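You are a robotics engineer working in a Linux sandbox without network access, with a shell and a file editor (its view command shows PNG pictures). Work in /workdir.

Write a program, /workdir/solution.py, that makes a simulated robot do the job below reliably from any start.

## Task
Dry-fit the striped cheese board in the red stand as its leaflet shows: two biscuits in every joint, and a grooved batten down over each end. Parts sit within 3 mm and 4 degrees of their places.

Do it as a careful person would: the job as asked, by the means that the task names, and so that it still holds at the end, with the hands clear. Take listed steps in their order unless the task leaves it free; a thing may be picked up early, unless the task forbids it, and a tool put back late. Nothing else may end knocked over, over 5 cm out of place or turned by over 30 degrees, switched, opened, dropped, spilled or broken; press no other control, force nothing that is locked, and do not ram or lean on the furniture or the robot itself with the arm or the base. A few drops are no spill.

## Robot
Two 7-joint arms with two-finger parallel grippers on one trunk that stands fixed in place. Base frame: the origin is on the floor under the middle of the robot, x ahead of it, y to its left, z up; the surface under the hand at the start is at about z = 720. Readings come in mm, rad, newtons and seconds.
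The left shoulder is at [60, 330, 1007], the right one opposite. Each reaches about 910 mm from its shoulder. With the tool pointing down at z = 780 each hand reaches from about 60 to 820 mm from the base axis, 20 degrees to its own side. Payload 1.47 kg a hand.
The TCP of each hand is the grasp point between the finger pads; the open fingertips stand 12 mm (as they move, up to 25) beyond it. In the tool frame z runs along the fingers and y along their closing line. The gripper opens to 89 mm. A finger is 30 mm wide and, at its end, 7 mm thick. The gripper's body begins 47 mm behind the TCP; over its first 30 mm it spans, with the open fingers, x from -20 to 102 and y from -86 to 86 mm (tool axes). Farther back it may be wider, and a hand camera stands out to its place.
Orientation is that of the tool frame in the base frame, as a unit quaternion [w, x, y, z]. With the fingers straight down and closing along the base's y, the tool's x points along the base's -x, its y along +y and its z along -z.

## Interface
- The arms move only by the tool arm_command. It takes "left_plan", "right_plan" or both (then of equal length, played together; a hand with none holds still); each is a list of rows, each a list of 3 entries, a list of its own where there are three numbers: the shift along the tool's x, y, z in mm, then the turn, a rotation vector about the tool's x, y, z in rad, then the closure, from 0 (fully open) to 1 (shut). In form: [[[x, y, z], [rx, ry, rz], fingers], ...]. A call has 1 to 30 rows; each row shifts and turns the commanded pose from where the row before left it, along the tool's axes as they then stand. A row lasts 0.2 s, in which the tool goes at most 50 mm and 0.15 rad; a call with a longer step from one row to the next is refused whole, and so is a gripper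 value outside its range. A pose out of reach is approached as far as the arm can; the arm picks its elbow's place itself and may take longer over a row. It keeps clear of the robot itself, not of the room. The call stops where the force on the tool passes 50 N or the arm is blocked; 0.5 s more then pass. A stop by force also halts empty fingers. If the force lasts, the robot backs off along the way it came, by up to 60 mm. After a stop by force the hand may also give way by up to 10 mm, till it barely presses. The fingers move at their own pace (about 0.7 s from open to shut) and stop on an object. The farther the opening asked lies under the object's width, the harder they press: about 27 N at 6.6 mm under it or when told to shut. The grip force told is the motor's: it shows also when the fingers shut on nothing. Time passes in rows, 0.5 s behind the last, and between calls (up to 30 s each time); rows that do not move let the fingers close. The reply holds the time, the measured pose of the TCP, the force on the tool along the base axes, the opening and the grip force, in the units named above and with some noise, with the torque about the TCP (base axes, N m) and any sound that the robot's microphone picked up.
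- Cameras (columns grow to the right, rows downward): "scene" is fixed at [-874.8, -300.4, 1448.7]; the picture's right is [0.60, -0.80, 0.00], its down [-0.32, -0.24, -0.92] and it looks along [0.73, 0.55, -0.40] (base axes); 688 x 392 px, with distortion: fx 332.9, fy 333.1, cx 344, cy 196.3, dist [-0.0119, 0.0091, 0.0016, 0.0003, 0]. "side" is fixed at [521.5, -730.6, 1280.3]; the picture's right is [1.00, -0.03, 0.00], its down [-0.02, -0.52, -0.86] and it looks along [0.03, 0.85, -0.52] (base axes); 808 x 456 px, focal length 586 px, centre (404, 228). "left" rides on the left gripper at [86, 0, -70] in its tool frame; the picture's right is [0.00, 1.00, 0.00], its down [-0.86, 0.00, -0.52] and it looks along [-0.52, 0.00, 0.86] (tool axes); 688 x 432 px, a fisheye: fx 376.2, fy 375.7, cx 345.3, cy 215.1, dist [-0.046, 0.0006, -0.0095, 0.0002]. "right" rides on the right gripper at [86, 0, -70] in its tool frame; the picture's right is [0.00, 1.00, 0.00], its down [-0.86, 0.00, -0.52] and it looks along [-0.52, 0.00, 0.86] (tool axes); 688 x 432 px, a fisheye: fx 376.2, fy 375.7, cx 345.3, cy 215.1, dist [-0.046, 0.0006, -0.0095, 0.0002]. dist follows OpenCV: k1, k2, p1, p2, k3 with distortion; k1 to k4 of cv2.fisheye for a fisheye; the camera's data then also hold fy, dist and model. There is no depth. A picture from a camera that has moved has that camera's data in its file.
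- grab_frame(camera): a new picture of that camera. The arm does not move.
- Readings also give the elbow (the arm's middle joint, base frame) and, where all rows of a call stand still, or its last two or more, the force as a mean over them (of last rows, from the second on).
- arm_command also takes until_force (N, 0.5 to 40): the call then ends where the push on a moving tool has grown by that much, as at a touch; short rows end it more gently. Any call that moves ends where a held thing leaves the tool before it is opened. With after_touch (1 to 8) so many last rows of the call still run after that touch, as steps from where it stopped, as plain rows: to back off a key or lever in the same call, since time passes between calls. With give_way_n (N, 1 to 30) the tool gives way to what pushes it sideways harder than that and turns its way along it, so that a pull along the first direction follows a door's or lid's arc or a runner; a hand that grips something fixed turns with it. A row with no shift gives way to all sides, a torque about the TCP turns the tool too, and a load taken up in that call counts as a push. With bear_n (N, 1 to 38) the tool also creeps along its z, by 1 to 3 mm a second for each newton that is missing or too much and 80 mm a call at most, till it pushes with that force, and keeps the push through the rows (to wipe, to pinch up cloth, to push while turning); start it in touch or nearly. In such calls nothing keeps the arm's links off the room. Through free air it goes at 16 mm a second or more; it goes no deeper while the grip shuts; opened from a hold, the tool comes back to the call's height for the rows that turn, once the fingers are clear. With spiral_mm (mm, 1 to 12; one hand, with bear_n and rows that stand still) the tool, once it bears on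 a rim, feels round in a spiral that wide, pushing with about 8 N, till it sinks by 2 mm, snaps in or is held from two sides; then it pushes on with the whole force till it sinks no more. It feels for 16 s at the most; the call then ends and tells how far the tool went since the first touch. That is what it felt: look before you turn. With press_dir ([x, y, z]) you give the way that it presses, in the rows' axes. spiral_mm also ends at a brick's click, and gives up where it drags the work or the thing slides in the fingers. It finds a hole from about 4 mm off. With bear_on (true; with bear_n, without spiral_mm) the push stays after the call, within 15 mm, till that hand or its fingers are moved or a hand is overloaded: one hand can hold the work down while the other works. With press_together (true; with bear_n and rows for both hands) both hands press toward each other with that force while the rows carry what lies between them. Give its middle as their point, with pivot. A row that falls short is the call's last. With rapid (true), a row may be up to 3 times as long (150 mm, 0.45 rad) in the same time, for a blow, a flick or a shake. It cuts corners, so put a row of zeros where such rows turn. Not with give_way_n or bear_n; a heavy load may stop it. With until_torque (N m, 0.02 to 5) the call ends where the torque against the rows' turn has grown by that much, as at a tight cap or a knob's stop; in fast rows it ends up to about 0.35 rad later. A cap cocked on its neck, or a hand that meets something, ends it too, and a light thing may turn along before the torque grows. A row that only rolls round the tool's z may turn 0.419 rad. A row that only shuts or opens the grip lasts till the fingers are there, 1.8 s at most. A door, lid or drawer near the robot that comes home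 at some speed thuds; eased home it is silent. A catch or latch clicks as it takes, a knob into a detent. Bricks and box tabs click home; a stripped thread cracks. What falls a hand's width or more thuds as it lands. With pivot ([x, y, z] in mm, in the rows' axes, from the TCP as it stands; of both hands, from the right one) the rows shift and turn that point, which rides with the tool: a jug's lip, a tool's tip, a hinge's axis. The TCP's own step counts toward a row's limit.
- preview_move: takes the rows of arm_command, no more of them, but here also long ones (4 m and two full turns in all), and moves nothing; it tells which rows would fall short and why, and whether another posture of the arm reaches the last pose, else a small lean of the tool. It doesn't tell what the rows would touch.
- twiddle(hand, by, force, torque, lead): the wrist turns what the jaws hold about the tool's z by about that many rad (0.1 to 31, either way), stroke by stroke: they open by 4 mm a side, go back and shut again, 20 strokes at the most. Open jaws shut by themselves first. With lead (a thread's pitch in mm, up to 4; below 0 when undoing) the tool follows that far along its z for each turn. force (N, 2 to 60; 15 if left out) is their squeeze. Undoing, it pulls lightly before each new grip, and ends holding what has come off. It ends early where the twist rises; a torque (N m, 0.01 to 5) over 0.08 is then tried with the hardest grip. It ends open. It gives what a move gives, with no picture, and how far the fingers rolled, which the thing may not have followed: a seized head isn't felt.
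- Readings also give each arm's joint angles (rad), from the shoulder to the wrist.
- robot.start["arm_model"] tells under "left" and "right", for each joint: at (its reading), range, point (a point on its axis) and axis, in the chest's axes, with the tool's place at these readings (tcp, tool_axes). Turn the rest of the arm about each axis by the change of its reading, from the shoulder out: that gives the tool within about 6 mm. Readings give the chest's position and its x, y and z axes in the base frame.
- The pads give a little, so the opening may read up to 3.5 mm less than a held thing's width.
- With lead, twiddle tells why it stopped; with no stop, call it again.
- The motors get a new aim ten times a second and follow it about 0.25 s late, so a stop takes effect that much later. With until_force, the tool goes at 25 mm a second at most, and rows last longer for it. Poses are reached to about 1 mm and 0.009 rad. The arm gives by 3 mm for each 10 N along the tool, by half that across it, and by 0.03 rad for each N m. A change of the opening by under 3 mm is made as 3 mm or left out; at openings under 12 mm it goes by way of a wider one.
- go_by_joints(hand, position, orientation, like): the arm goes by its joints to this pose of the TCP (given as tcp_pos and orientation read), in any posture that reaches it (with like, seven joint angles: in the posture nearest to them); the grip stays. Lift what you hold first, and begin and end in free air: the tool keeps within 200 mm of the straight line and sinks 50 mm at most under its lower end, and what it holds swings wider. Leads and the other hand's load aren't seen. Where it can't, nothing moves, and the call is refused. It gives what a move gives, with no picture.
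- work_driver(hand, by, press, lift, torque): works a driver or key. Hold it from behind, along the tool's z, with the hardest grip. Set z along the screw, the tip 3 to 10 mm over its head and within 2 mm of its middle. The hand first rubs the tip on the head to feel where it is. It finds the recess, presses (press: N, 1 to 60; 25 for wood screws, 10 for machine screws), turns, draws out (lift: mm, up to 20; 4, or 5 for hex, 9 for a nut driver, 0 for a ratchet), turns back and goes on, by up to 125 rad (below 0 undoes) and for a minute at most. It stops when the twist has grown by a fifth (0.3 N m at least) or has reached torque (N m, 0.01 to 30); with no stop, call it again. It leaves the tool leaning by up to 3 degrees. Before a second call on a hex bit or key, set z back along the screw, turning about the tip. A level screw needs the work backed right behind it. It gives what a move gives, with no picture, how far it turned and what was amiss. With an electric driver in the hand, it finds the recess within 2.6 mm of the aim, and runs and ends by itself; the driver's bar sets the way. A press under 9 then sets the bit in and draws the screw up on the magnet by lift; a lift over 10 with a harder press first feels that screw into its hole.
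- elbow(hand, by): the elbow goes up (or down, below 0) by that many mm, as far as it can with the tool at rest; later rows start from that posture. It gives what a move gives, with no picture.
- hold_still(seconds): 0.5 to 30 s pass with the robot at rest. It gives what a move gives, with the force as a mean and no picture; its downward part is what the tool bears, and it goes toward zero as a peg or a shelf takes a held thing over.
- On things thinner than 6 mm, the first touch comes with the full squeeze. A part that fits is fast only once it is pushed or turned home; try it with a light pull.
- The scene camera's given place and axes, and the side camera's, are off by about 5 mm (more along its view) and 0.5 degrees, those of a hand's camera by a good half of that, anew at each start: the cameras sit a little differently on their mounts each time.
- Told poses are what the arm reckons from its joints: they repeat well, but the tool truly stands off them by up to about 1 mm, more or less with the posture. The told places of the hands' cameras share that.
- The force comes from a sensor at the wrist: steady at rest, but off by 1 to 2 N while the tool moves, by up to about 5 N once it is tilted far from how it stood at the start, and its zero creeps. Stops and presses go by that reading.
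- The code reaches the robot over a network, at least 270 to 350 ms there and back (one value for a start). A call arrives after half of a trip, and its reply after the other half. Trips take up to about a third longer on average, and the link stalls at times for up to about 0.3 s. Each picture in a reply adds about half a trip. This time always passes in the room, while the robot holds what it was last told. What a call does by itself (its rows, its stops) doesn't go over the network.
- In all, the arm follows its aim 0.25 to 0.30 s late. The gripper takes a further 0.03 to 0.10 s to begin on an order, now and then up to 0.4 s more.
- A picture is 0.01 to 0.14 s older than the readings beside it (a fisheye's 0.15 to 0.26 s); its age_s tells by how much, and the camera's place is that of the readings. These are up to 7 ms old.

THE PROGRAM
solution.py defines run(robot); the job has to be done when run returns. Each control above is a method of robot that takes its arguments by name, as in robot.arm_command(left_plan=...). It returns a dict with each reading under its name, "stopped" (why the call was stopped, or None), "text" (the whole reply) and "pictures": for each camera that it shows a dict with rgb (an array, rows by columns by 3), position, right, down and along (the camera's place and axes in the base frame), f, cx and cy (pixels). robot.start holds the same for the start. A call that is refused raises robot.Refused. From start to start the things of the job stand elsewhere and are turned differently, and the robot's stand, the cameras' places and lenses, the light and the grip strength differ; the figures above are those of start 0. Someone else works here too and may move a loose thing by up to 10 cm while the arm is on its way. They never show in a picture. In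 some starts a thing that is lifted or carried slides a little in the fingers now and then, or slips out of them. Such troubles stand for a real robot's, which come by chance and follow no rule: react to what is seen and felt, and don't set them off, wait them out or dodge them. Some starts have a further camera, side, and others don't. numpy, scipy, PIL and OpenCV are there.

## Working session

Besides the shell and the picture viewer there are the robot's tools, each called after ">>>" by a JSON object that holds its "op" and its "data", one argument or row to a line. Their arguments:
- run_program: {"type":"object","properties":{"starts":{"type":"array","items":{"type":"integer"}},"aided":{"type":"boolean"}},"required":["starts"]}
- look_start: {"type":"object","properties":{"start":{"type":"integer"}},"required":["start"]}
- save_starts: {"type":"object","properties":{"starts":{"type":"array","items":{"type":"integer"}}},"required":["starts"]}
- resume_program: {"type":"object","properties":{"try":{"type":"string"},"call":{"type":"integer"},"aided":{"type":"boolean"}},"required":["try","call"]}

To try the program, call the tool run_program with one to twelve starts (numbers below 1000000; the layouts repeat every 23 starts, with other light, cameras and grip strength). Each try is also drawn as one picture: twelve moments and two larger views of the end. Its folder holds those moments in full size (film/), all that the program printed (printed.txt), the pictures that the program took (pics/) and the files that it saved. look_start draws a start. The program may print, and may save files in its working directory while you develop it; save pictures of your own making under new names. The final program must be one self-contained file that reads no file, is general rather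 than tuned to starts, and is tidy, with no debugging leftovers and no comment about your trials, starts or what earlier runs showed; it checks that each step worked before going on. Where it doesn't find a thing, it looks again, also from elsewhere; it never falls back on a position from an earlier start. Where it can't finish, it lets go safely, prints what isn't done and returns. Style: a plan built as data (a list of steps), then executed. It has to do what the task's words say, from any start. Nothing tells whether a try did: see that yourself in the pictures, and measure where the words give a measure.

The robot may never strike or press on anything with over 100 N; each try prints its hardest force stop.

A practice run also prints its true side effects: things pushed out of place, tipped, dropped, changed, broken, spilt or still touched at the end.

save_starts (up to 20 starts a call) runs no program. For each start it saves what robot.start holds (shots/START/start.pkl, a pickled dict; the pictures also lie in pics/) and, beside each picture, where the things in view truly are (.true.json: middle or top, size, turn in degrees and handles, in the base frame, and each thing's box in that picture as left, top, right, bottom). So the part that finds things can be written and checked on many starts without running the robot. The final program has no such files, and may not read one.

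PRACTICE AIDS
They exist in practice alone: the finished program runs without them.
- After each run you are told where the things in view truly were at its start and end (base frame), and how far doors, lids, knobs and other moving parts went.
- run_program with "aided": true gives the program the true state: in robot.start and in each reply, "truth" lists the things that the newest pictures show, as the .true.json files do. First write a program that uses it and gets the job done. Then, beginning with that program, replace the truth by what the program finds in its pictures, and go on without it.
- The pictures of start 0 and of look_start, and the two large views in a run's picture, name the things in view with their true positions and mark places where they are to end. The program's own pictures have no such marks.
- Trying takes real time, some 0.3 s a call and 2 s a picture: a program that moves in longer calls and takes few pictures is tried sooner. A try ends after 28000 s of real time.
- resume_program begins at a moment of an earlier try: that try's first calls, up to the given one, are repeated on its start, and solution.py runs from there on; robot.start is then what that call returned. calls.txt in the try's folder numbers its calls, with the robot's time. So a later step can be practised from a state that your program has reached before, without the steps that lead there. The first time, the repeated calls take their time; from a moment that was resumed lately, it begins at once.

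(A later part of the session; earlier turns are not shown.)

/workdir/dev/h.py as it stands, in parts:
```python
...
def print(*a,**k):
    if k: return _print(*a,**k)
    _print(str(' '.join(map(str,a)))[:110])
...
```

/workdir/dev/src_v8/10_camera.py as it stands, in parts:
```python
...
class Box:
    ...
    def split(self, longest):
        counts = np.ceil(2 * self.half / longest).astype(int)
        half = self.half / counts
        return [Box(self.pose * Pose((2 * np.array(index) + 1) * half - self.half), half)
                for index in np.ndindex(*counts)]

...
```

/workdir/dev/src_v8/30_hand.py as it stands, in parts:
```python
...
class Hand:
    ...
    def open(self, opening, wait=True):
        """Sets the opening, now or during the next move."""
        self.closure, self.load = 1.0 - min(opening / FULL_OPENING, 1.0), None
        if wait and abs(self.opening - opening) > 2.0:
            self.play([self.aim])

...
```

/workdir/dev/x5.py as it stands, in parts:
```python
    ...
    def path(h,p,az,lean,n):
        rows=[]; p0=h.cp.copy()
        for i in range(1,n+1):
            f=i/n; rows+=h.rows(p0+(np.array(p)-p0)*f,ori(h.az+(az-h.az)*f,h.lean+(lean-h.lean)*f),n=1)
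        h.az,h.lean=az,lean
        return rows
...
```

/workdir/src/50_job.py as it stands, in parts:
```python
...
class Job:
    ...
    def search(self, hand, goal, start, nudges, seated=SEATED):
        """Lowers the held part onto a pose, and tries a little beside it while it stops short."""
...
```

```bash
cd /workdir; python3 - <<'E'
import glob,re,os
for d in sorted(glob.glob('/workdir/runs/0[123]*_start*')):
    if not os.path.exists(d+'/log.txt'): continue
    if int(os.path.basename(d)[:3])<16: continue
    out=[];step='';cur=None
    for l in open(d+'/log.txt'):
        if 'STEP' in l: step=l.split('STEP')[1].strip()
        if 'batten' not in step: continue
        m=re.search(r'aim \[(.*)\] (\S+) over (\S+)',l)
        if m: cur=[step[0],'o'+m.group(3)]; out.append(cur)
        m=re.search(r'lower -> (\S+)',l)
        if m and cur is not None: cur.append('%.0f'%float(m.group(1)))
        m=re.search(r'check \[\s*(\S+)',l)
        if m and cur is not None: cur.append('c'+m.group(1)); cur=None
    bad=[c for c in out if len(c)>5]
    print(os.path.basename(d).replace('_start','_'),' | '.join(' '.join(c) for c in out)[:170]) if bad else None
    globals().setdefault('ALL',[]).extend(out)
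ok=[c for c in ALL if len(c)==5 and c[-1][0]=='c']
import numpy as np
for s in 'rl':
    x=np.array([[float(c[1][1:]),float(c[-1][1:])] for c in ok if c[0]==s]); print(s,len(x),'of',sum(c[0]==s for c in ALL),x.mean(0),x.std(0),np.percentile(x[:,1],[0,5,50,95,100]))
E
```

```text
027_35 l o11.2 15 9 -0 c-1.1
029_35 l o-1.4 170 170 170 170 170 170 170 | l o11.2 15 10 10 10 -0 c1.4
030_25 r o0.7 16 9 -2 c0.5 | l o0.9 15 10 10 10 -0 c-0.2
030_35 r o-0.8 15 11 0 c1. | l o1.8 16 9 9 9 -1 c1.1
030_47 r o0.2 15 10 1 c1.1 | l o2.5 15 -0 c-0.1
030_48 r o-0.9 16 11 0 c1. | l o-1.6 18 -0 c1.
030_50 r o0.5 169 15 10 9 -1 c-0.3 | l o1.9 15 -1 c-0.8
031_51 r o-0.7 16 -1 c0.4 | l o-0.5 18 10 -0 c-0.7
031_55 r o0.8 169 169 15 -0 c0.1 | l o2.3 16 -1 c-1.3
031_57 r o-1.8 134 134 32 17 10 10 10 10 10 10 10 10 10 9 | r o-11.6 14 10 10 10 10 10 10 10 10 10 10 | r o-3.7 15 10 7 10 -2 c0.4 | l o13.9 15 11 11 11 11 10 10 10 10 10 10 | l
032_65 r o1.0 14 12 12 3 c-0. | l o-0.9 14 8 8 8 -2 c0.3
032_66 r o-1.4 16 -0 c0.2 | l o0.1 15 11 11 11 11 11 11 10 10 10 11 | l o-12.8 15 11 11 11 11 11 11 11 11 11 11 | l o-14.7 16 11 11 11 11 11 11 11 11 11 11 | l o-13.6 15 11 10 1
032_70 r o0.1 15 -2 c0.4 | l o-0.6 15 9 -0 c-1.1
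r 25 of 35 [0.02  0.924] [1.05489336 0.67188094] [0.   0.04 0.7  1.98 2.4 ]
l 27 of 42 [ 0.54814815 -0.3037037 ] [2.64117964 0.77243314] [-2.1  -1.74 -0.1   0.71  1.  ]
```

```bash
cd /workdir; cat dev/res.py dev/rcfg.py; cat dev/t58.py | cut -c1-220; sed -n 1,58p src/10_camera.py
```

```text
# ======== dev harness: begin with some steps done (for resume)
_init0=Job.__init__
def _init1(j,robot):
    _init0(j,robot); y0=_STAND[1]
    j.stand=Pose.level([*_STAND,730],np.pi/2)
    j.holder=Box(Pose.level([_STAND[0]+40,y0-310,HOLDER_Z-HOLDER[2]/2],0),HOLDER/2)
    j.slots=[BISCUIT_SHAPE.box(Pose.level([_STAND[0]-176+44*i,y0+dy,BISCUIT_RACKED_Z],np.pi/2)).grown(1.0) for i in range(4) for dy in(-196,-284)]
    for step in j.steps[:_DONE]:
        j.fitted[step]=step.part; place=step.part.carried(j.stand)
        j.put_in[step]=min(fitting_holds(fitting_grips(j.hands,place.kind),place),key=lambda h:h.cost+h.grip.cost)
    _N['call']=0
Job.__init__=_init1
_fit2=Job.fit
Job.fit=lambda j,step:None if step in j.steps[:_DONE] else _fit2(j,step)
_tb0=Job.take_bearings
Job.take_bearings=lambda j,h:None if _DONE else _tb0(j,h)
_STAND=(725,0); _DONE=14; TOLERANCE[BATTEN_SHAPE]=1.3
# all seat_in fits: across offset, q; by step kind
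exec(open('/workdir/dev/fits.py').read().split("if __name__")[0])
import collections
R=[]
for d in sorted(glob.glob('/workdir/runs/0*_start*')):
    n=int(os.path.basename(d)[:3])
    if n not in (26,30,31) and n<32: continue
    try: F=loadfits(os.path.basename(d))
    except Exception as e: continue
    for f in F:
        if f['shape']=='stave' and abs(np.array(f['slack'])[1]-5)<.01 and f['floor']>750 and np.array(f['slack'])[5]==0.025:
            g=Pose(*f['guess']); p=Pose(*f['pose']); dd=g.inverse()*p
            R.append((os.path.basename(d),f['n'],int(round((g.p[2]-745)/34)),f['slack'][0],dd.p,dd.yaw,f['q'],g.to_local(f['cam'][0]),f))
pickle.dump(R,open('/tmp/seat.pkl','wb'))
G=collections.defaultdict(list)
for r in R: G[(r[2],r[3],abs(r[7][1])>25)].append(r)
for k in sorted(G):
    a=np.array([r[4][1] for r in G[k]]); q=np.array([r[6] for r in G[k]])
    print(k,len(a),'|across| pct',np.percentile(abs(a),[50,90,97,100]).round(1),'q pct',np.percentile(q,[0,3,10,50]).round(2))
for r in R:
    if abs(r[4][1])>2.6 or r[6]<0.6: print(r[0],r[1],'lvl',r[2],r[4].round(1),'%.0f q%.2f'%(1000*r[5],r[6]),'cam',r[7].round())
# ---------------------------------------------------------------- poses, boxes and pictures

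def unit(vector):
    return vector / np.linalg.norm(vector)


def turn(vector):
    return Rotation.from_rotvec(vector).as_matrix()


def turn_between(a, b):
    """Rotation vector, in base axes, that takes orientation a to b."""
    return Rotation.from_matrix(b @ a.T).as_rotvec()


class Pose:
    """A rigid frame: origin p and axes R (as columns)."""

    def __init__(self, p=(0, 0, 0), R=None):
        self.p = np.array(p, float)
        self.R = np.eye(3) if R is None else np.array(R, float)

    @staticmethod
    def level(p, yaw):
        return Pose(p, turn([0, 0, yaw]))

    @property
    def yaw(self):
        return math.atan2(self.R[1, 0], self.R[0, 0])

    def __mul__(self, other):
        return Pose(self.p + self.R @ other.p, self.R @ other.R)

    def inverse(self):
        return Pose(-self.R.T @ self.p, self.R.T)

    def to_base(self, points):
        return np.asarray(points, float) @ self.R.T + self.p

    def to_local(self, points):
        return (np.asarray(points, float) - self.p) @ self.R

    def nudged(self, step):
        """Shifted and turned by six numbers in its own axes."""
        return self * Pose(step[:3], turn(step[3:]))

    def shifted(self, by):
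        return Pose(self.p + by, self.R)

    def raised(self, height):
        return self.shifted(UP * height)

    def half_turned(self, axis=2):
        return self * Pose(R=np.diag(np.where(np.arange(3) == axis, 1.0, -1.0)))


def squared(pose, z):
    """A pose brought to this height, with the axis that is nearest to the vertical set upright."""
```

```bash
cd /workdir; ls; wc -l src/*.py; cat src/50_job.py
```

```text
dev
pics
runs
shots
solution.py
src
start0
survey.py
    37 src/00_head.py
   144 src/10_camera.py
   268 src/12_edges.py
    55 src/14_gripper.py
    80 src/16_parts.py
   250 src/20_find.py
   134 src/22_stray.py
    44 src/28_arm.py
   287 src/30_hand.py
   333 src/40_plan.py
   625 src/50_job.py
  2257 total
# ---------------------------------------------------------------- the job

# Where the hands look from: x, y, z and lean in degrees. The later rounds are for what the first doesn't show.
SURVEY_ROUNDS = [{"left": [(580, 400, 1020, 42), (580, 170, 1020, 42)], "right": [(580, -350, 1020, 42), (580, -120, 1020, 42)]},
                 {"left": [(690, 330, 1010, 36), (520, 60, 980, 30)], "right": [(690, -250, 1040, 36), (520, -250, 980, 30)]}]
STUDY_ANGLES = [(0, 62), (30, 38), (0, 18), (-30, 38)]  # pitch and lean in degrees
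SIDE_STEP = np.array([-45.0, 0.0, 0.0])  # toward the robot, to see past a held part
SEARCH = [(0, across) for across in (0, 0.9, -0.9, 1.8, -1.8, 2.7, -2.7)]  # along and across the board
BATTEN_SEARCH = [(0.4, 0), (1.8, 0), (0.4, 0.9), (0.4, -0.9), (1.8, 1), (1.8, -1), (3.0, 0), (-1.0, 0), (0.4, 1.8), (0.4, -1.8)]
SEATED, RACKED = 5.5, 3.0  # a part that misses its joint, or its slot in the rack, stops twice as high
BATTEN_STAND_OFF = 2.5
FOLLOW = 0.4  # the share of its offset across the board that a stave passes on to the next
TOLERANCE = {STAVE_SHAPE: 1.6, BISCUIT_SHAPE: 2.3, BATTEN_SHAPE: 1.8}  # beyond which a part is set right
WORTH_A_LOOK, LIKE_ENOUGH = 0.45, 0.6  # likenesses of stray wood to a part
DRAG_PRESS = 1.5  # mm by which the arm is made to give, for about 5 N
ATTEMPTS = 12


def eased(hand, part):
    """The tool pose that brings the held part to this pose, tilted no more than the arm's reach asks for."""
    tools = [tilted(part, tilt) * hand.load.pose.inverse() for tilt in EASED]
    return next((tool for tool in tools if hand.stretch(tool) <= MOST_STRETCH), min(tools, key=hand.stretch))


def present_hold(hand):
    """The hold that a hand has on its load."""
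    return Hold(Grip(hand, hand.load.pose.inverse(), hand.grip_width, hand.origin.grip.depth, 0.0), hand.held(), 0, 0.0, 0.0)


def as_lying(load):
    """A held part turned to lie lengthwise under the tool."""
    flat = [side for side in SIDES if side.R[2, load.kind.shape.half.argmax()] == 0]
    return Part(load.kind, min(flat, key=lambda side: (side * load.pose.inverse()).R[2, 2]), True, True)


def looking_at(hand, R, point, distance):
    """The tool pose of this orientation from which the camera looks straight at a point."""
    camera = Pose(R=R) * hand.mount
    return Pose(point - camera.to_base([0, 0, distance]), R)


class Job:
    def __init__(self, robot):
        self.hands = [Hand(robot, side) for side in ("left", "right")]
        self.steps = leaflet_steps()
        self.stand, self.rack, self.holder = None, None, None
        self.slots = []  # of the rack, as boxes
        self.bare = np.zeros((len(PlanView.X), len(PlanView.Y)), bool)
        self.loose = []
        self.fitted = {}  # for each step done, its part as seen, in the stand's axes
        self.put_in = {}  # for each step whose part has gone in, the hold by which it did
        self.doubts = []  # the places at which a part could not be taken
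        self.study_turns = itertools.cycle((0.0, 0.3, -0.3))  # so that a second study of a part gives new pictures
        self.active = None

    # The scene

    def board(self, without=None):
        """The parts that have been put in."""
        return [self.fitted.get(step, step.part).carried(self.stand) for step in self.put_in if step is not without]

    def open_steps(self):
        return [step for step in self.steps if step not in self.fitted]

    def fixtures(self):
        return [box for box in (self.stand and STAND_SHAPE.box(self.stand), self.rack, self.holder) if box]

    def obstacles(self, without=None):
        """Everything on the bench but a loose part or that of a step."""
        return self.fixtures() + [part.box for part in self.loose + self.board(without) if part is not without]

    def wooden(self, without=None):
        """The wooden things whose places are known."""
        return [part.box for part in self.loose + self.board() if part is not without]

    def stray_wood(self, views, without=None):
        hollows = [Box(self.stand.raised((STAND[2] - POCKET[2]) / 2), POCKET / 2), *self.slots]
        return StrayWood(views, self.wooden(without) + [self.holder] * bool(self.holder), self.obstacles(without), hollows)

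    def use(self, hand):
        """Makes room for this hand."""
        self.active = hand
        for other in self.hands:
            if other is not hand and other.miss(other.rest) > 20.0:
                other.retire(self.obstacles() + hand.boxes())

    def get_ready(self):
        for hand in self.hands:
            hand.retire(self.obstacles())

    def overview(self, hand, stations):
        """Views of the bench from above. The first ones also show where the camera sits on the hand."""
        self.use(hand)
        hand.open(FULL_OPENING)
        shots = []
        for *point, lean in stations:
            hand.travel(Pose(point, orientation(0, 0, math.radians(lean))), self.obstacles())
            shots.append((hand.picture(), hand.tool))
        if hand.mount is NOMINAL_MOUNT:
            mount, share = calibrate_mount([picture for picture, _ in shots])
            if share < 0.5:
                raise Mishap(f"the {hand.side} camera does not show the fingers clearly")
            hand.mount = mount
            hand.bench = PlanView(hand.view(*shots[-1])).bench
        return [hand.view(*shot).behind([part.box for part in self.board()]) for shot in shots]

    def missing(self):
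        """The kinds of the parts that are neither fitted nor known on the bench, largest first."""
        kinds = Counter(step.part.kind for step in self.open_steps()) - Counter(part.kind for part in self.loose)
        return sorted(kinds.elements(), key=lambda kind: -kind.shape.half.prod())

    def survey(self):
        """Finds the stand and the parts that are not in it yet. If any is missing, it looks again from elsewhere, and
        then for parts that have fallen."""
        views, found = [], []
        for stations in SURVEY_ROUNDS:
            for hand in sorted(self.hands, key=lambda hand: hand is not self.active):
                views += self.overview(hand, stations[hand.side])
            survey = Survey(views)
            self.bare |= survey.bare
            self.stand, self.rack = self.stand or survey.stand(), self.rack or survey.rack()
            if self.stand and self.rack:
                self.loose = found
                parts = survey.parts(self.missing(), self.rack, self.slots, self.holder, self.wooden())
                found += [part for part in parts if self.doubts_about(part) < 2]
                if not self.missing():
                    break
        if not (self.stand and self.rack):
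            raise Mishap("the stand or the biscuit rack is not to be seen")
        self.holder = self.holder or holder_of([part for part in self.loose if part.kind is GROOVED_BATTEN])
        self.slots = self.slots or [part.box.grown(1.0) for part in self.loose if part.kind is OVAL_BISCUIT]
        maybe_in = [step.part.kind for step in self.open_steps() if step in self.put_in]
        for kind in self.missing():
            pose, likeness = self.stray_wood(views).find(kind.shape, self.bench_area())
            if likeness > (LIKE_ENOUGH if kind in maybe_in else WORTH_A_LOOK):
                self.loose.append(Part(kind, pose, free=True, fallen=True))
        for part in self.loose:
            self.bare |= (part.free and not part.fallen) & (part.box.distance(PlanView.grid(part.pose.p[2])) < 30)

    def bench_area(self):
        """Where on the plan a part may lie."""
        area = cv2.morphologyEx(self.bare.astype(np.uint8), cv2.MORPH_CLOSE, np.ones((41, 41), np.uint8)) > 0
        fixtures = np.any([box.distance(PlanView.grid(box.pose.p[2])) < 30 for box in self.fixtures()], axis=0)
        return (area | fixtures) & (PlanView.X < FARTHEST_X)[:, None]

    def take_bearings(self, hand):
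        """Looks closely at the stand, whose height is known, to learn how far the hand's readings are off in height."""
        self.use(hand)
        hand.open(STAVE[1], wait=False)
        R = orientation(-hand.mirror * math.pi / 2, 0, math.radians(38))
        view = hand.look_from(looking_at(hand, R, self.stand.p, 250.0), self.obstacles())
        pose, share = locate([view.behind([part.box for part in self.loose])], STAND_SHAPE, self.stand,
                             [8, 6, 5, 0, 0, 0.015], [3, 3, 3, 0.004, 0.004, 0.008], BENCH_Z + STAND[2] - 6.0)
        if share < 0.5:
            raise Mishap("the stand is not to be seen clearly")
        hand.allow_for(pose.p[2] - self.stand.p[2])
        self.stand = squared(pose, self.stand.p[2])

    def recover(self):
        """After a mishap: empties the hand, draws it back and finds all parts anew."""
        self.clear_hand()
        self.survey()

    def clear_hand(self):
        hand = self.active
        if hand and hand.load:
            self.put_back(hand)
        elif hand:
            hand.open(hand.opening + 2 * FINGER_ROOM if hand.closure == 1.0 and hand.opening > 1.0 else hand.opening)
            hand.play([hand.within_reach(hand.aim.raised(70.0))], 20.0)

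    def lay_down(self):
        """Lowers whatever a hand still holds till it touches, and lets it go."""
        for hand in self.hands:
            if hand.load:
                hand.feel(hand.within_reach(hand.aim.raised(BENCH_Z - hand.aim.p[2])), 3.0, 8.0)
                self.let_go(hand, LIFT)

    # Taking a part

    @contextlib.contextmanager
    def doubting(self, part):
        """Notes the place if a part can't be taken there."""
        try:
            yield
        except Mishap:
            self.doubts.append(part.pose.p)
            raise

    def doubts_about(self, part):
        return sum(part.box.distance(point) < 5.0 for point in self.doubts)

    def sight(self, view, part):
        """Where a resting part is in a close picture."""
        if part.kind is GROOVED_BATTEN:
            return locate_standing_batten([view], part.pose.p, 6.0)
        shift = (min(25.0, part.kind.shape.half[0] / 3), 7.0, 7.0)
        return locate_resting([view], part.kind.shape, part.pose, shift, 0.08, part.floor)

    def look_before_taking(self, transfer):
        """Looks at the part from above its grip, and tells whether it is near enough to where it was thought to be."""
        hold, hand, part = transfer.take, transfer.take.grip.hand, transfer.take.part
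        self.use(hand)
        hand.open(hold.opening, wait=False)
        top = part.pose.p + UP * (part.box.corners()[:, 2].max() - part.pose.p[2])
        distance = 205.0 if part.kind.shape is STAVE_SHAPE else 165.0
        view = hand.look_from(looking_at(hand, hold.tool().R, top, distance), self.obstacles(),
                              [hold.tool(LIFT), hold.tool()], transfer.put.tool())
        pose, share = self.sight(view, part)
        if share < 0.45:
            raise Mishap(f"the {part.kind.name} is not where it was seen")
        turned, part.pose = np.linalg.norm(turn_between(part.pose.R, pose.R)), squared(pose, part.pose.p[2])
        return turned < 0.15

    def is_still_there(self, hold, strict):
        """Goes over the part and makes sure that nobody has moved it meanwhile."""
        hand, part = hold.grip.hand, hold.part
        hand.travel(hold.tool(hold.grip.depth + HOVER), self.obstacles())
        pose, share = locate_resting([hand.view()], part.kind.shape, part.pose, 5.0, 0.04, part.floor, whole=strict)
        return share > (0.42 if strict else 0.3) and np.linalg.norm((pose.p - part.pose.p)[:2]) < 4.0

    def take(self, hold):
        """Grips the part from above it and lifts it."""
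        hand, part = hold.grip.hand, hold.part
        with self.doubting(part):
            self.grasp(hold)
        self.loose.remove(part)
        hand.origin = hold
        hand.play([hand.aim.shifted(way_up(part, hand.aim) * hold.lift)], 12.0)

    def grasp(self, hold):
        hand, part = hold.grip.hand, hold.part
        thin = part.kind is OVAL_BISCUIT and hold.grip.depth < 1.0  # the fingertips then go down till they touch
        if hand.feel(hold.tool(-4.0 * thin), 4.0 if thin else 5.0) and not (thin and hand.miss(hold.tool(-3.0)) < 6.0):
            raise Mishap(f"the {hand.side} hand met something on its way down to the {part.kind.name}")
        hand.shut(Part(part.kind, tilted(part, hold.tilt)), hold.grip.width)

    def fetch(self, part, plan):
        """Plans a transfer of a part, looks at the part, plans again if need be, and takes it."""
        with self.doubting(part):
            for looks in range(4):
                transfer = plan()
                if transfer is None:
                    return None
                if self.look_before_taking(transfer) and self.is_still_there(transfer.take, strict=looks < 2):
                    break
            else:
                raise Mishap(f"the looks at the {part.kind.name} disagree")
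        self.take(transfer.take)
        return transfer

    def let_go(self, hand, depth):
        hand.open(hand.grip_width + 2 * FINGER_ROOM)
        hand.play([hand.aim.raised(depth + 12.0)], 20.0)

    # Setting a part aside

    def obstacles_at(self, step, without):
        """What will be in the way when it is this step's turn."""
        earlier = self.steps[:self.steps.index(step)]
        due = {other.part.kind for other in earlier} - {other.part.kind for other in self.steps[len(earlier):]}
        return (self.fixtures() + [other.part.carried(self.stand).box.grown([0, 6, 0]) for other in earlier]
                + [part.box for part in self.loose if part is not without and part.kind not in due])

    def plan_aside(self, takes, part, step):
        obstacles = self.obstacles(part)
        return plan_setting_aside(takes, step.part.carried(self.stand), Room(self.bare, obstacles).spots(Part(part.kind, part.pose)),
                                  self.hands, obstacles, self.obstacles_at(step, part))

    def set_aside(self, part, step):
        """Stands a part on the bench where it can be taken up for its step."""
        def plan():
            grips = fitting_grips(self.hands, part.kind) + carrying_grips(self.hands, part)
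            return self.plan_aside(best_grips(taking_holds(grips, part), self.obstacles(part)), part, step)

        transfer = self.fetch(part, plan)
        return transfer and self.set_down(transfer.put)

    def set_down(self, hold, height=15.0):
        hand, spot = hold.grip.hand, hold.part
        tool = tilted(spot, hold.tilt) * hand.load.pose.inverse()
        hand.travel(tool.raised(height), self.obstacles(), [tool])
        hand.feel(tool.raised(-6.0), 3.0, 2.0)
< truncated lines 306-385 >
...self, part, place):
        """Picks a fallen part up and, unless that grip will do, passes it to the other hand. Where it lies badly for
        that, it is first laid between the hands or slid into the open. Returns the hold by which it can be fitted."""
        for _ in range(5):
            self.study(part)
            obstacles = self.obstacles(part)
            wider = [box.grown(1.5 * self.doubts_about(part)) for box in obstacles]
            for pose in part.twins(0) if part.kind is GROOVED_BATTEN else ():
                part.pose = pose
                if transfer := plan_fitting(self.hands, part, place, wider):
                    self.pick_up(transfer.take, transfer.put.tool())
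                    return transfer.put
            takes = best_grips(taking_holds(rescue_grips(self.hands, part), part), wider, 8)
            if handover := plan_handover(takes, place, self.hands, self.obstacles()):
                self.pick_up(handover.take, handover.offering)
                return self.pass_on(handover.take.grip.hand, place)
            room = Room(self.bare, obstacles)
            if transfer := plan_laying_out(takes, room.spots(part), obstacles):
                self.pick_up(transfer.take, transfer.put.tool())
                part = self.set_down(transfer.put)
            elif slide := plan_drag(self.hands, part, room, obstacles):
                self.drag(*slide)
            else:
                break
        raise Mishap(f"no hand can pick the fallen {part.kind.name} up")

    def see_offered(self, giver, handover):
        """The other hand looks twice at the part in this one. Tells whether it is about where it was assumed to be."""
        grip = handover.grip
        taker, part, shape = grip.hand, giver.held(), giver.load.kind.outline
        taker.open(grip.width + 2 * FINGER_ROOM, wait=False)
        tool, views = part.pose * grip.tool, []
        for R in (turn(0.5 * unit(np.cross(giver.tool.R[:, 2], tool.R[:, 2]))) @ tool.R, tool.R):
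            looking = looking_at(taker, R, tool.p, 150.0 + 0.5 * shape.half.max())
            view = taker.look_from(looking, self.obstacles() + giver.boxes(), [tool], handover.put.tool())
            views.append(view.behind([box.carried(giver.tool) for box in finger_boxes(giver.opening)]))
        pose = right_way_round(views, Part(part.kind, locate_offered(views, shape, part.pose)))
        giver.load.pose = giver.tool.inverse() * pose
        return np.linalg.norm(turn_between(pose.R, part.pose.R)) < 0.25 and np.linalg.norm(pose.p - part.pose.p) < 12.0

    def take_over(self, giver, handover):
        """The other hand grips the part that this one offers. Whichever is left without it draws back."""
        grip, tool = handover.put.grip, giver.held().pose * handover.grip.tool
        taker, part = grip.hand, Part(giver.load.kind, tool * grip.tool.inverse())
        taker.travel(backed_off(tool), self.obstacles() + giver.boxes(), [tool])
        try:
            if taker.feel(tool, 5.0):
                raise Mishap(f"the {taker.side} hand met something on its way to the {part.kind.name}")
            taker.shut(part, grip.width)
            taker.origin = replace(giver.origin, grip=grip)
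        finally:
            empty, self.active = (giver, taker) if taker.load else (taker, giver)
            empty.open((giver.grip_width if taker.load else grip.width) + 2 * FINGER_ROOM)
            empty.play([backed_off(empty.aim)], 12.0)
        self.use(taker)

    def pass_on(self, giver, place):
        """Passes the held part to the other hand. Returns the hold by which that one can fit it."""
        for _ in range(3):
            self.use(giver)
            handover = plan_handover([present_hold(giver)], place, self.hands, self.obstacles())
            if handover is None:
                break
            giver.travel(handover.offering, self.obstacles())
            if self.see_offered(giver, handover):
                self.take_over(giver, handover)
                return handover.put
        raise Mishap(f"the {place.kind.name} could not be passed from hand to hand")

    # Fitting a part

    def stand_in(self, view):
        """The stand's pose as this picture shows it."""
        view = view.behind([part.box for part in self.board()])
        pose, share = locate_top([view], STAND_SHAPE, self.stand, (7.0, 4.0, 0.0), 0.015, whole=False)
        return squared(pose, self.stand.p[2]) if share > 0.4 else self.stand

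    def seat_in(self, view, step):
        """The stand's axes as the joint for this step has them in this picture. A biscuit goes by the stave under it;
        other parts do so in part, to keep the board from wandering off the stand's middle."""
        staves = [part.pose for part in self.fitted.values() if part.kind.shape is STAVE_SHAPE]
        if not staves:
            return self.stand_in(view)
        top, expected = staves[-1], self.stand * staves[-1]
        along = 14.0 if step.part.kind is GROOVED_BATTEN else 5.0
        pose, share = best_fit(locate_top([view], STAVE_SHAPE, expected, (along, across, 5.0), twist, whole=False)
                               for across, twist in ((1.5, 0.012), (5.0, 0.025)))  # the joint below may outshine the top
        if share < 0.4:
            raise Mishap("the board is not to be seen clearly")
        follow = 1.0 if step.part.kind is OVAL_BISCUIT else FOLLOW
        return squared(pose, expected.p[2]) * top.inverse() * Pose.level([0, follow * top.p[1], 0], follow * top.yaw)

    def take_aim(self, hold, step):
        """Looks at the held part and the board together. Returns the part at its place, as seen, and how far the board
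        overhangs that place: along the board, a batten goes by the stand."""
        hand, kind, pose = hold.grip.hand, hold.part.kind, hold.part.pose
        beside = SIDE_STEP + UP * (kind.travel + 14.0)
        if kind is OVAL_BISCUIT:
            back = -hold.tool().R[:, 2] @ self.stand.R[:, 0]
            beside = UP * 55.0 + self.stand.R[:, 0] * (math.copysign(SLOT_OFFSET, back) - step.part.pose.p[0])
        way_in = [eased(hand, Part(kind, pose.raised(height))) for height in np.linspace(kind.travel + 4.0, 0, 3)]
        view = hand.look_from(pose.shifted(beside) * hand.load.pose.inverse(), self.obstacles(), way_in)
        expected = hand.held().pose
        seen, share = locate_held(view, kind.shape, expected)
        if share > 0.4:
            hand.load.pose = between_pads(hand.tool.inverse() * seen)
        if share <= 0.4 or (kind is GROOVED_BATTEN and np.linalg.norm(seen.p - expected.p) > 4.0):
            raise Mishap(f"the {kind.name} has slid in the fingers")
        view, in_stand = view.behind([hand.held().box.grown(1.5)]), self.stand.inverse() * pose
        goal = self.seat_in(view, step) * in_stand
        overhang = goal.to_local(self.stand_in(view).to_base(in_stand.p))[0] if kind is GROOVED_BATTEN else 0.0
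        return Part(kind, goal * Pose([overhang, 0, 0])), overhang

    def lower(self, hand, goal, start, end, force):
        """Lowers the held part, feeling its way, between two heights over a pose. Returns the height it got to."""
        hand.settle(eased(hand, Part(goal.kind, goal.pose.raised(start))), UP)
        hand.feel(eased(hand, Part(goal.kind, goal.pose.raised(end))), force, 2.0 if start - end < 30 else 5.0)
        return hand.held().pose.p[2] - goal.pose.p[2]

    def search(self, hand, goal, start, nudges, seated=SEATED):
        """Lowers the held part onto a pose, and tries a little beside it while it stops short."""
        for along, across in nudges:
            height = self.lower(hand, Part(goal.kind, goal.pose * Pose([along, across, 0])), start, -6.0, goal.kind.push)
            if height < seated:
                return True
            start = min(start, height + 5.0)
        return False

    def seat(self, hand, goal, overhang):
        """Puts the held part into its joint. A batten slides down a little off the board and closes up at the foot."""
        kind, start = goal.kind, goal.kind.travel + 4.0
        if kind is not GROOVED_BATTEN:
            return self.search(hand, goal, start, SEARCH)
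        foot, stand_off = POCKET[2] + 4.0, max(BATTEN_STAND_OFF, overhang + 1.0)
        for k, (_, across) in enumerate(SEARCH):
            off = Part(kind, goal.pose * Pose([-stand_off - 0.5 * k, across, 0]))
            height = self.lower(hand, off, start, foot, kind.push)
            if height < foot + 3.0:
                return self.search(hand, goal, foot, BATTEN_SEARCH)
            start = height + 5.0
        return False

    def see_fitted(self, step, aside):
        """Looks at a part that has been put in. Returns its pose and its place as seen, or None."""
        hold = self.put_in[step]
        hand, kind, meant = hold.grip.hand, hold.part.kind, hold.part
        top = meant.pose.raised(kind.shape.half[2]).p
        tool = looking_at(hand, hold.tool().R, top, 215.0 if kind.shape is STAVE_SHAPE else 170.0)
        view = hand.look_from(tool.shifted(SIDE_STEP * aside), self.obstacles())
        axes = self.seat_in(view.behind([meant.box]), step) if kind is OVAL_BISCUIT else self.stand_in(view)
        place = axes * self.stand.inverse() * meant.pose
        if kind is OVAL_BISCUIT:
            pose, share = locate([view], kind.shape, place, [4, 0.6, 0, 0, 0, 0], [3, 0.4, 0.7, 0.02, 0.02, 0.004], place.p[2] - 1.0)
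        else:
            pose, share = locate_top([view], kind.shape, place, (8.0, 4.0, 4.0), 0.03)
        return (squared(pose, place.p[2]), place) if share > (0.4 if kind is OVAL_BISCUIT else 0.6) else None

    def check(self, step):
        """Makes sure that a part sits in its place, and sets it right where two looks show that it doesn't."""
        hold, kind = self.put_in[step], step.part.kind
        self.use(hold.grip.hand)
        hold.grip.hand.open(hold.grip.width + 2 * FINGER_ROOM, wait=False)
        for tries_left in (2, 1, 0):
            looks = []
            for aside in (2.0, 1.0, 1.5) if kind is OVAL_BISCUIT else (0.0, 1.0, 0.5):
                look = self.see_fitted(step, aside) if len(looks) < 2 else None
                if look:
                    seen, place = look
                    offset, twist = (seen.p - place.p) @ self.stand.R, turn_between(place.R, seen.R)
                    if abs(offset[0]) < (TOLERANCE[kind.shape] if tries_left else 3.0):
                        self.fitted[step] = Part(kind, Pose(step.part.pose.p + offset, turn(twist) @ step.part.pose.R))
                        return
                    looks.append((Part(kind, seen), offset[0]))
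            if not looks or not tries_left:
                break
            self.set_right(step, *looks[0])
        raise Mishap(f"the {kind.name} is not seen in its place")

    def set_right(self, step, part, offset):
        """Takes hold of a part in the board again and moves it back along the board by most of its offset."""
        hold = Hold(self.put_in[step].grip, part, self.put_in[step].tilt, 0.0, 0.0)
        hand = hold.grip.hand
        hand.travel(hold.tool(hold.grip.depth + HOVER), self.obstacles(step))
        self.grasp(hold)
        hand.play([hand.aim.raised(4.0)])
        self.lower(hand, Part(part.kind, part.pose.shifted(-0.75 * offset * self.stand.R[:, 0])), 4.0, -6.0, part.kind.push)
        self.let_go(hand, hold.grip.depth)

    def fetch_for(self, step):
        """Gets a part for this step into a hand that can fit it."""
        kind, place = step.part.kind, step.part.carried(self.stand)
        parts = [part for part in self.loose if part.kind is kind]
        parts.sort(key=lambda part: part.pose.p[0] * (1 if kind is GROOVED_BATTEN else -1))
        if not parts:
            raise Mishap(f"no {kind.name} is to be seen")
        for part in parts:
            if part.fallen:
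                return self.retrieve(part, place)
        transfer = None
        for part in parts:
            transfer = transfer or self.fetch(part, lambda: plan_fitting(self.hands, part, place, self.obstacles(part)))
        if transfer is None:
            part = self.set_aside(parts[0], step)
            transfer = part and self.fetch(part, lambda: plan_fitting(self.hands, part, place, self.obstacles(part)))
        if transfer is None:
            raise Mishap(f"no hand can fit the {kind.name}")
        return transfer.put

    def insert(self, step):
        """Fetches a part for this step and puts it in. A batten that has met something needs a new grip."""
        if step.part.kind.shape is STAVE_SHAPE:
            self.bring_out_staves()
        hold = self.fetch_for(step)
        hand, kind = hold.grip.hand, step.part.kind
        for _ in range(1 if kind is GROOVED_BATTEN else 2):
            goal, overhang = self.take_aim(hold, step)
            self.put_in[step] = hold  # should it slip out now, it may well drop into its place
            if self.seat(hand, goal, overhang):
                return self.let_go(hand, hold.grip.depth)
            del self.put_in[step]
            hand.play([eased(hand, Part(kind, goal.pose.raised(kind.travel + 10.0)))], 12.0)
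        raise Mishap(f"the {kind.name} does not go in")

    def fit(self, step):
        """Does a step and checks it. A part that went in counts as fallen out again if none is missing on the bench."""
        kind = step.part.kind
        if [part.kind for part in self.loose].count(kind) == [other.part.kind for other in self.open_steps()].count(kind):
            self.put_in.pop(step, None)
        if step not in self.put_in:
            self.insert(step)
        self.check(step)

    def look_over(self):
        """Makes sure that neither batten has pushed the other out of its place."""
        for step in sorted(self.steps[-2:], key=lambda step: step in self.fitted):
            self.fitted.pop(step, None)
            self.fit(step)


def run(robot):
    job = Job(robot)
    plan = [("bring the hands to the bench", job.get_ready),
            ("find the parts", job.survey),
            *[(f"take the {hand.side} hand's bearings", functools.partial(job.take_bearings, hand)) for hand in job.hands[::-1]],
            *[(f"fit {step.name}", functools.partial(job.fit, step)) for step in job.steps],
            ("look the battens over", job.look_over),
            ("take the hands away", job.get_ready)]
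    for done, (name, action) in enumerate(plan):
        for attempt in range(ATTEMPTS):
            try:
                if attempt:
                    job.recover()
                action()
                break
            except (Mishap, robot.Refused) as trouble:
                print(f"{name}: {trouble}")
        else:
            for last_action in (job.clear_hand, job.lay_down, job.get_ready):
                with contextlib.suppress(Mishap, robot.Refused):
                    last_action()
            print("Not done: " + "; ".join(name for name, _ in plan[done:]))
            return
    print("The board is dry-fitted.")
```

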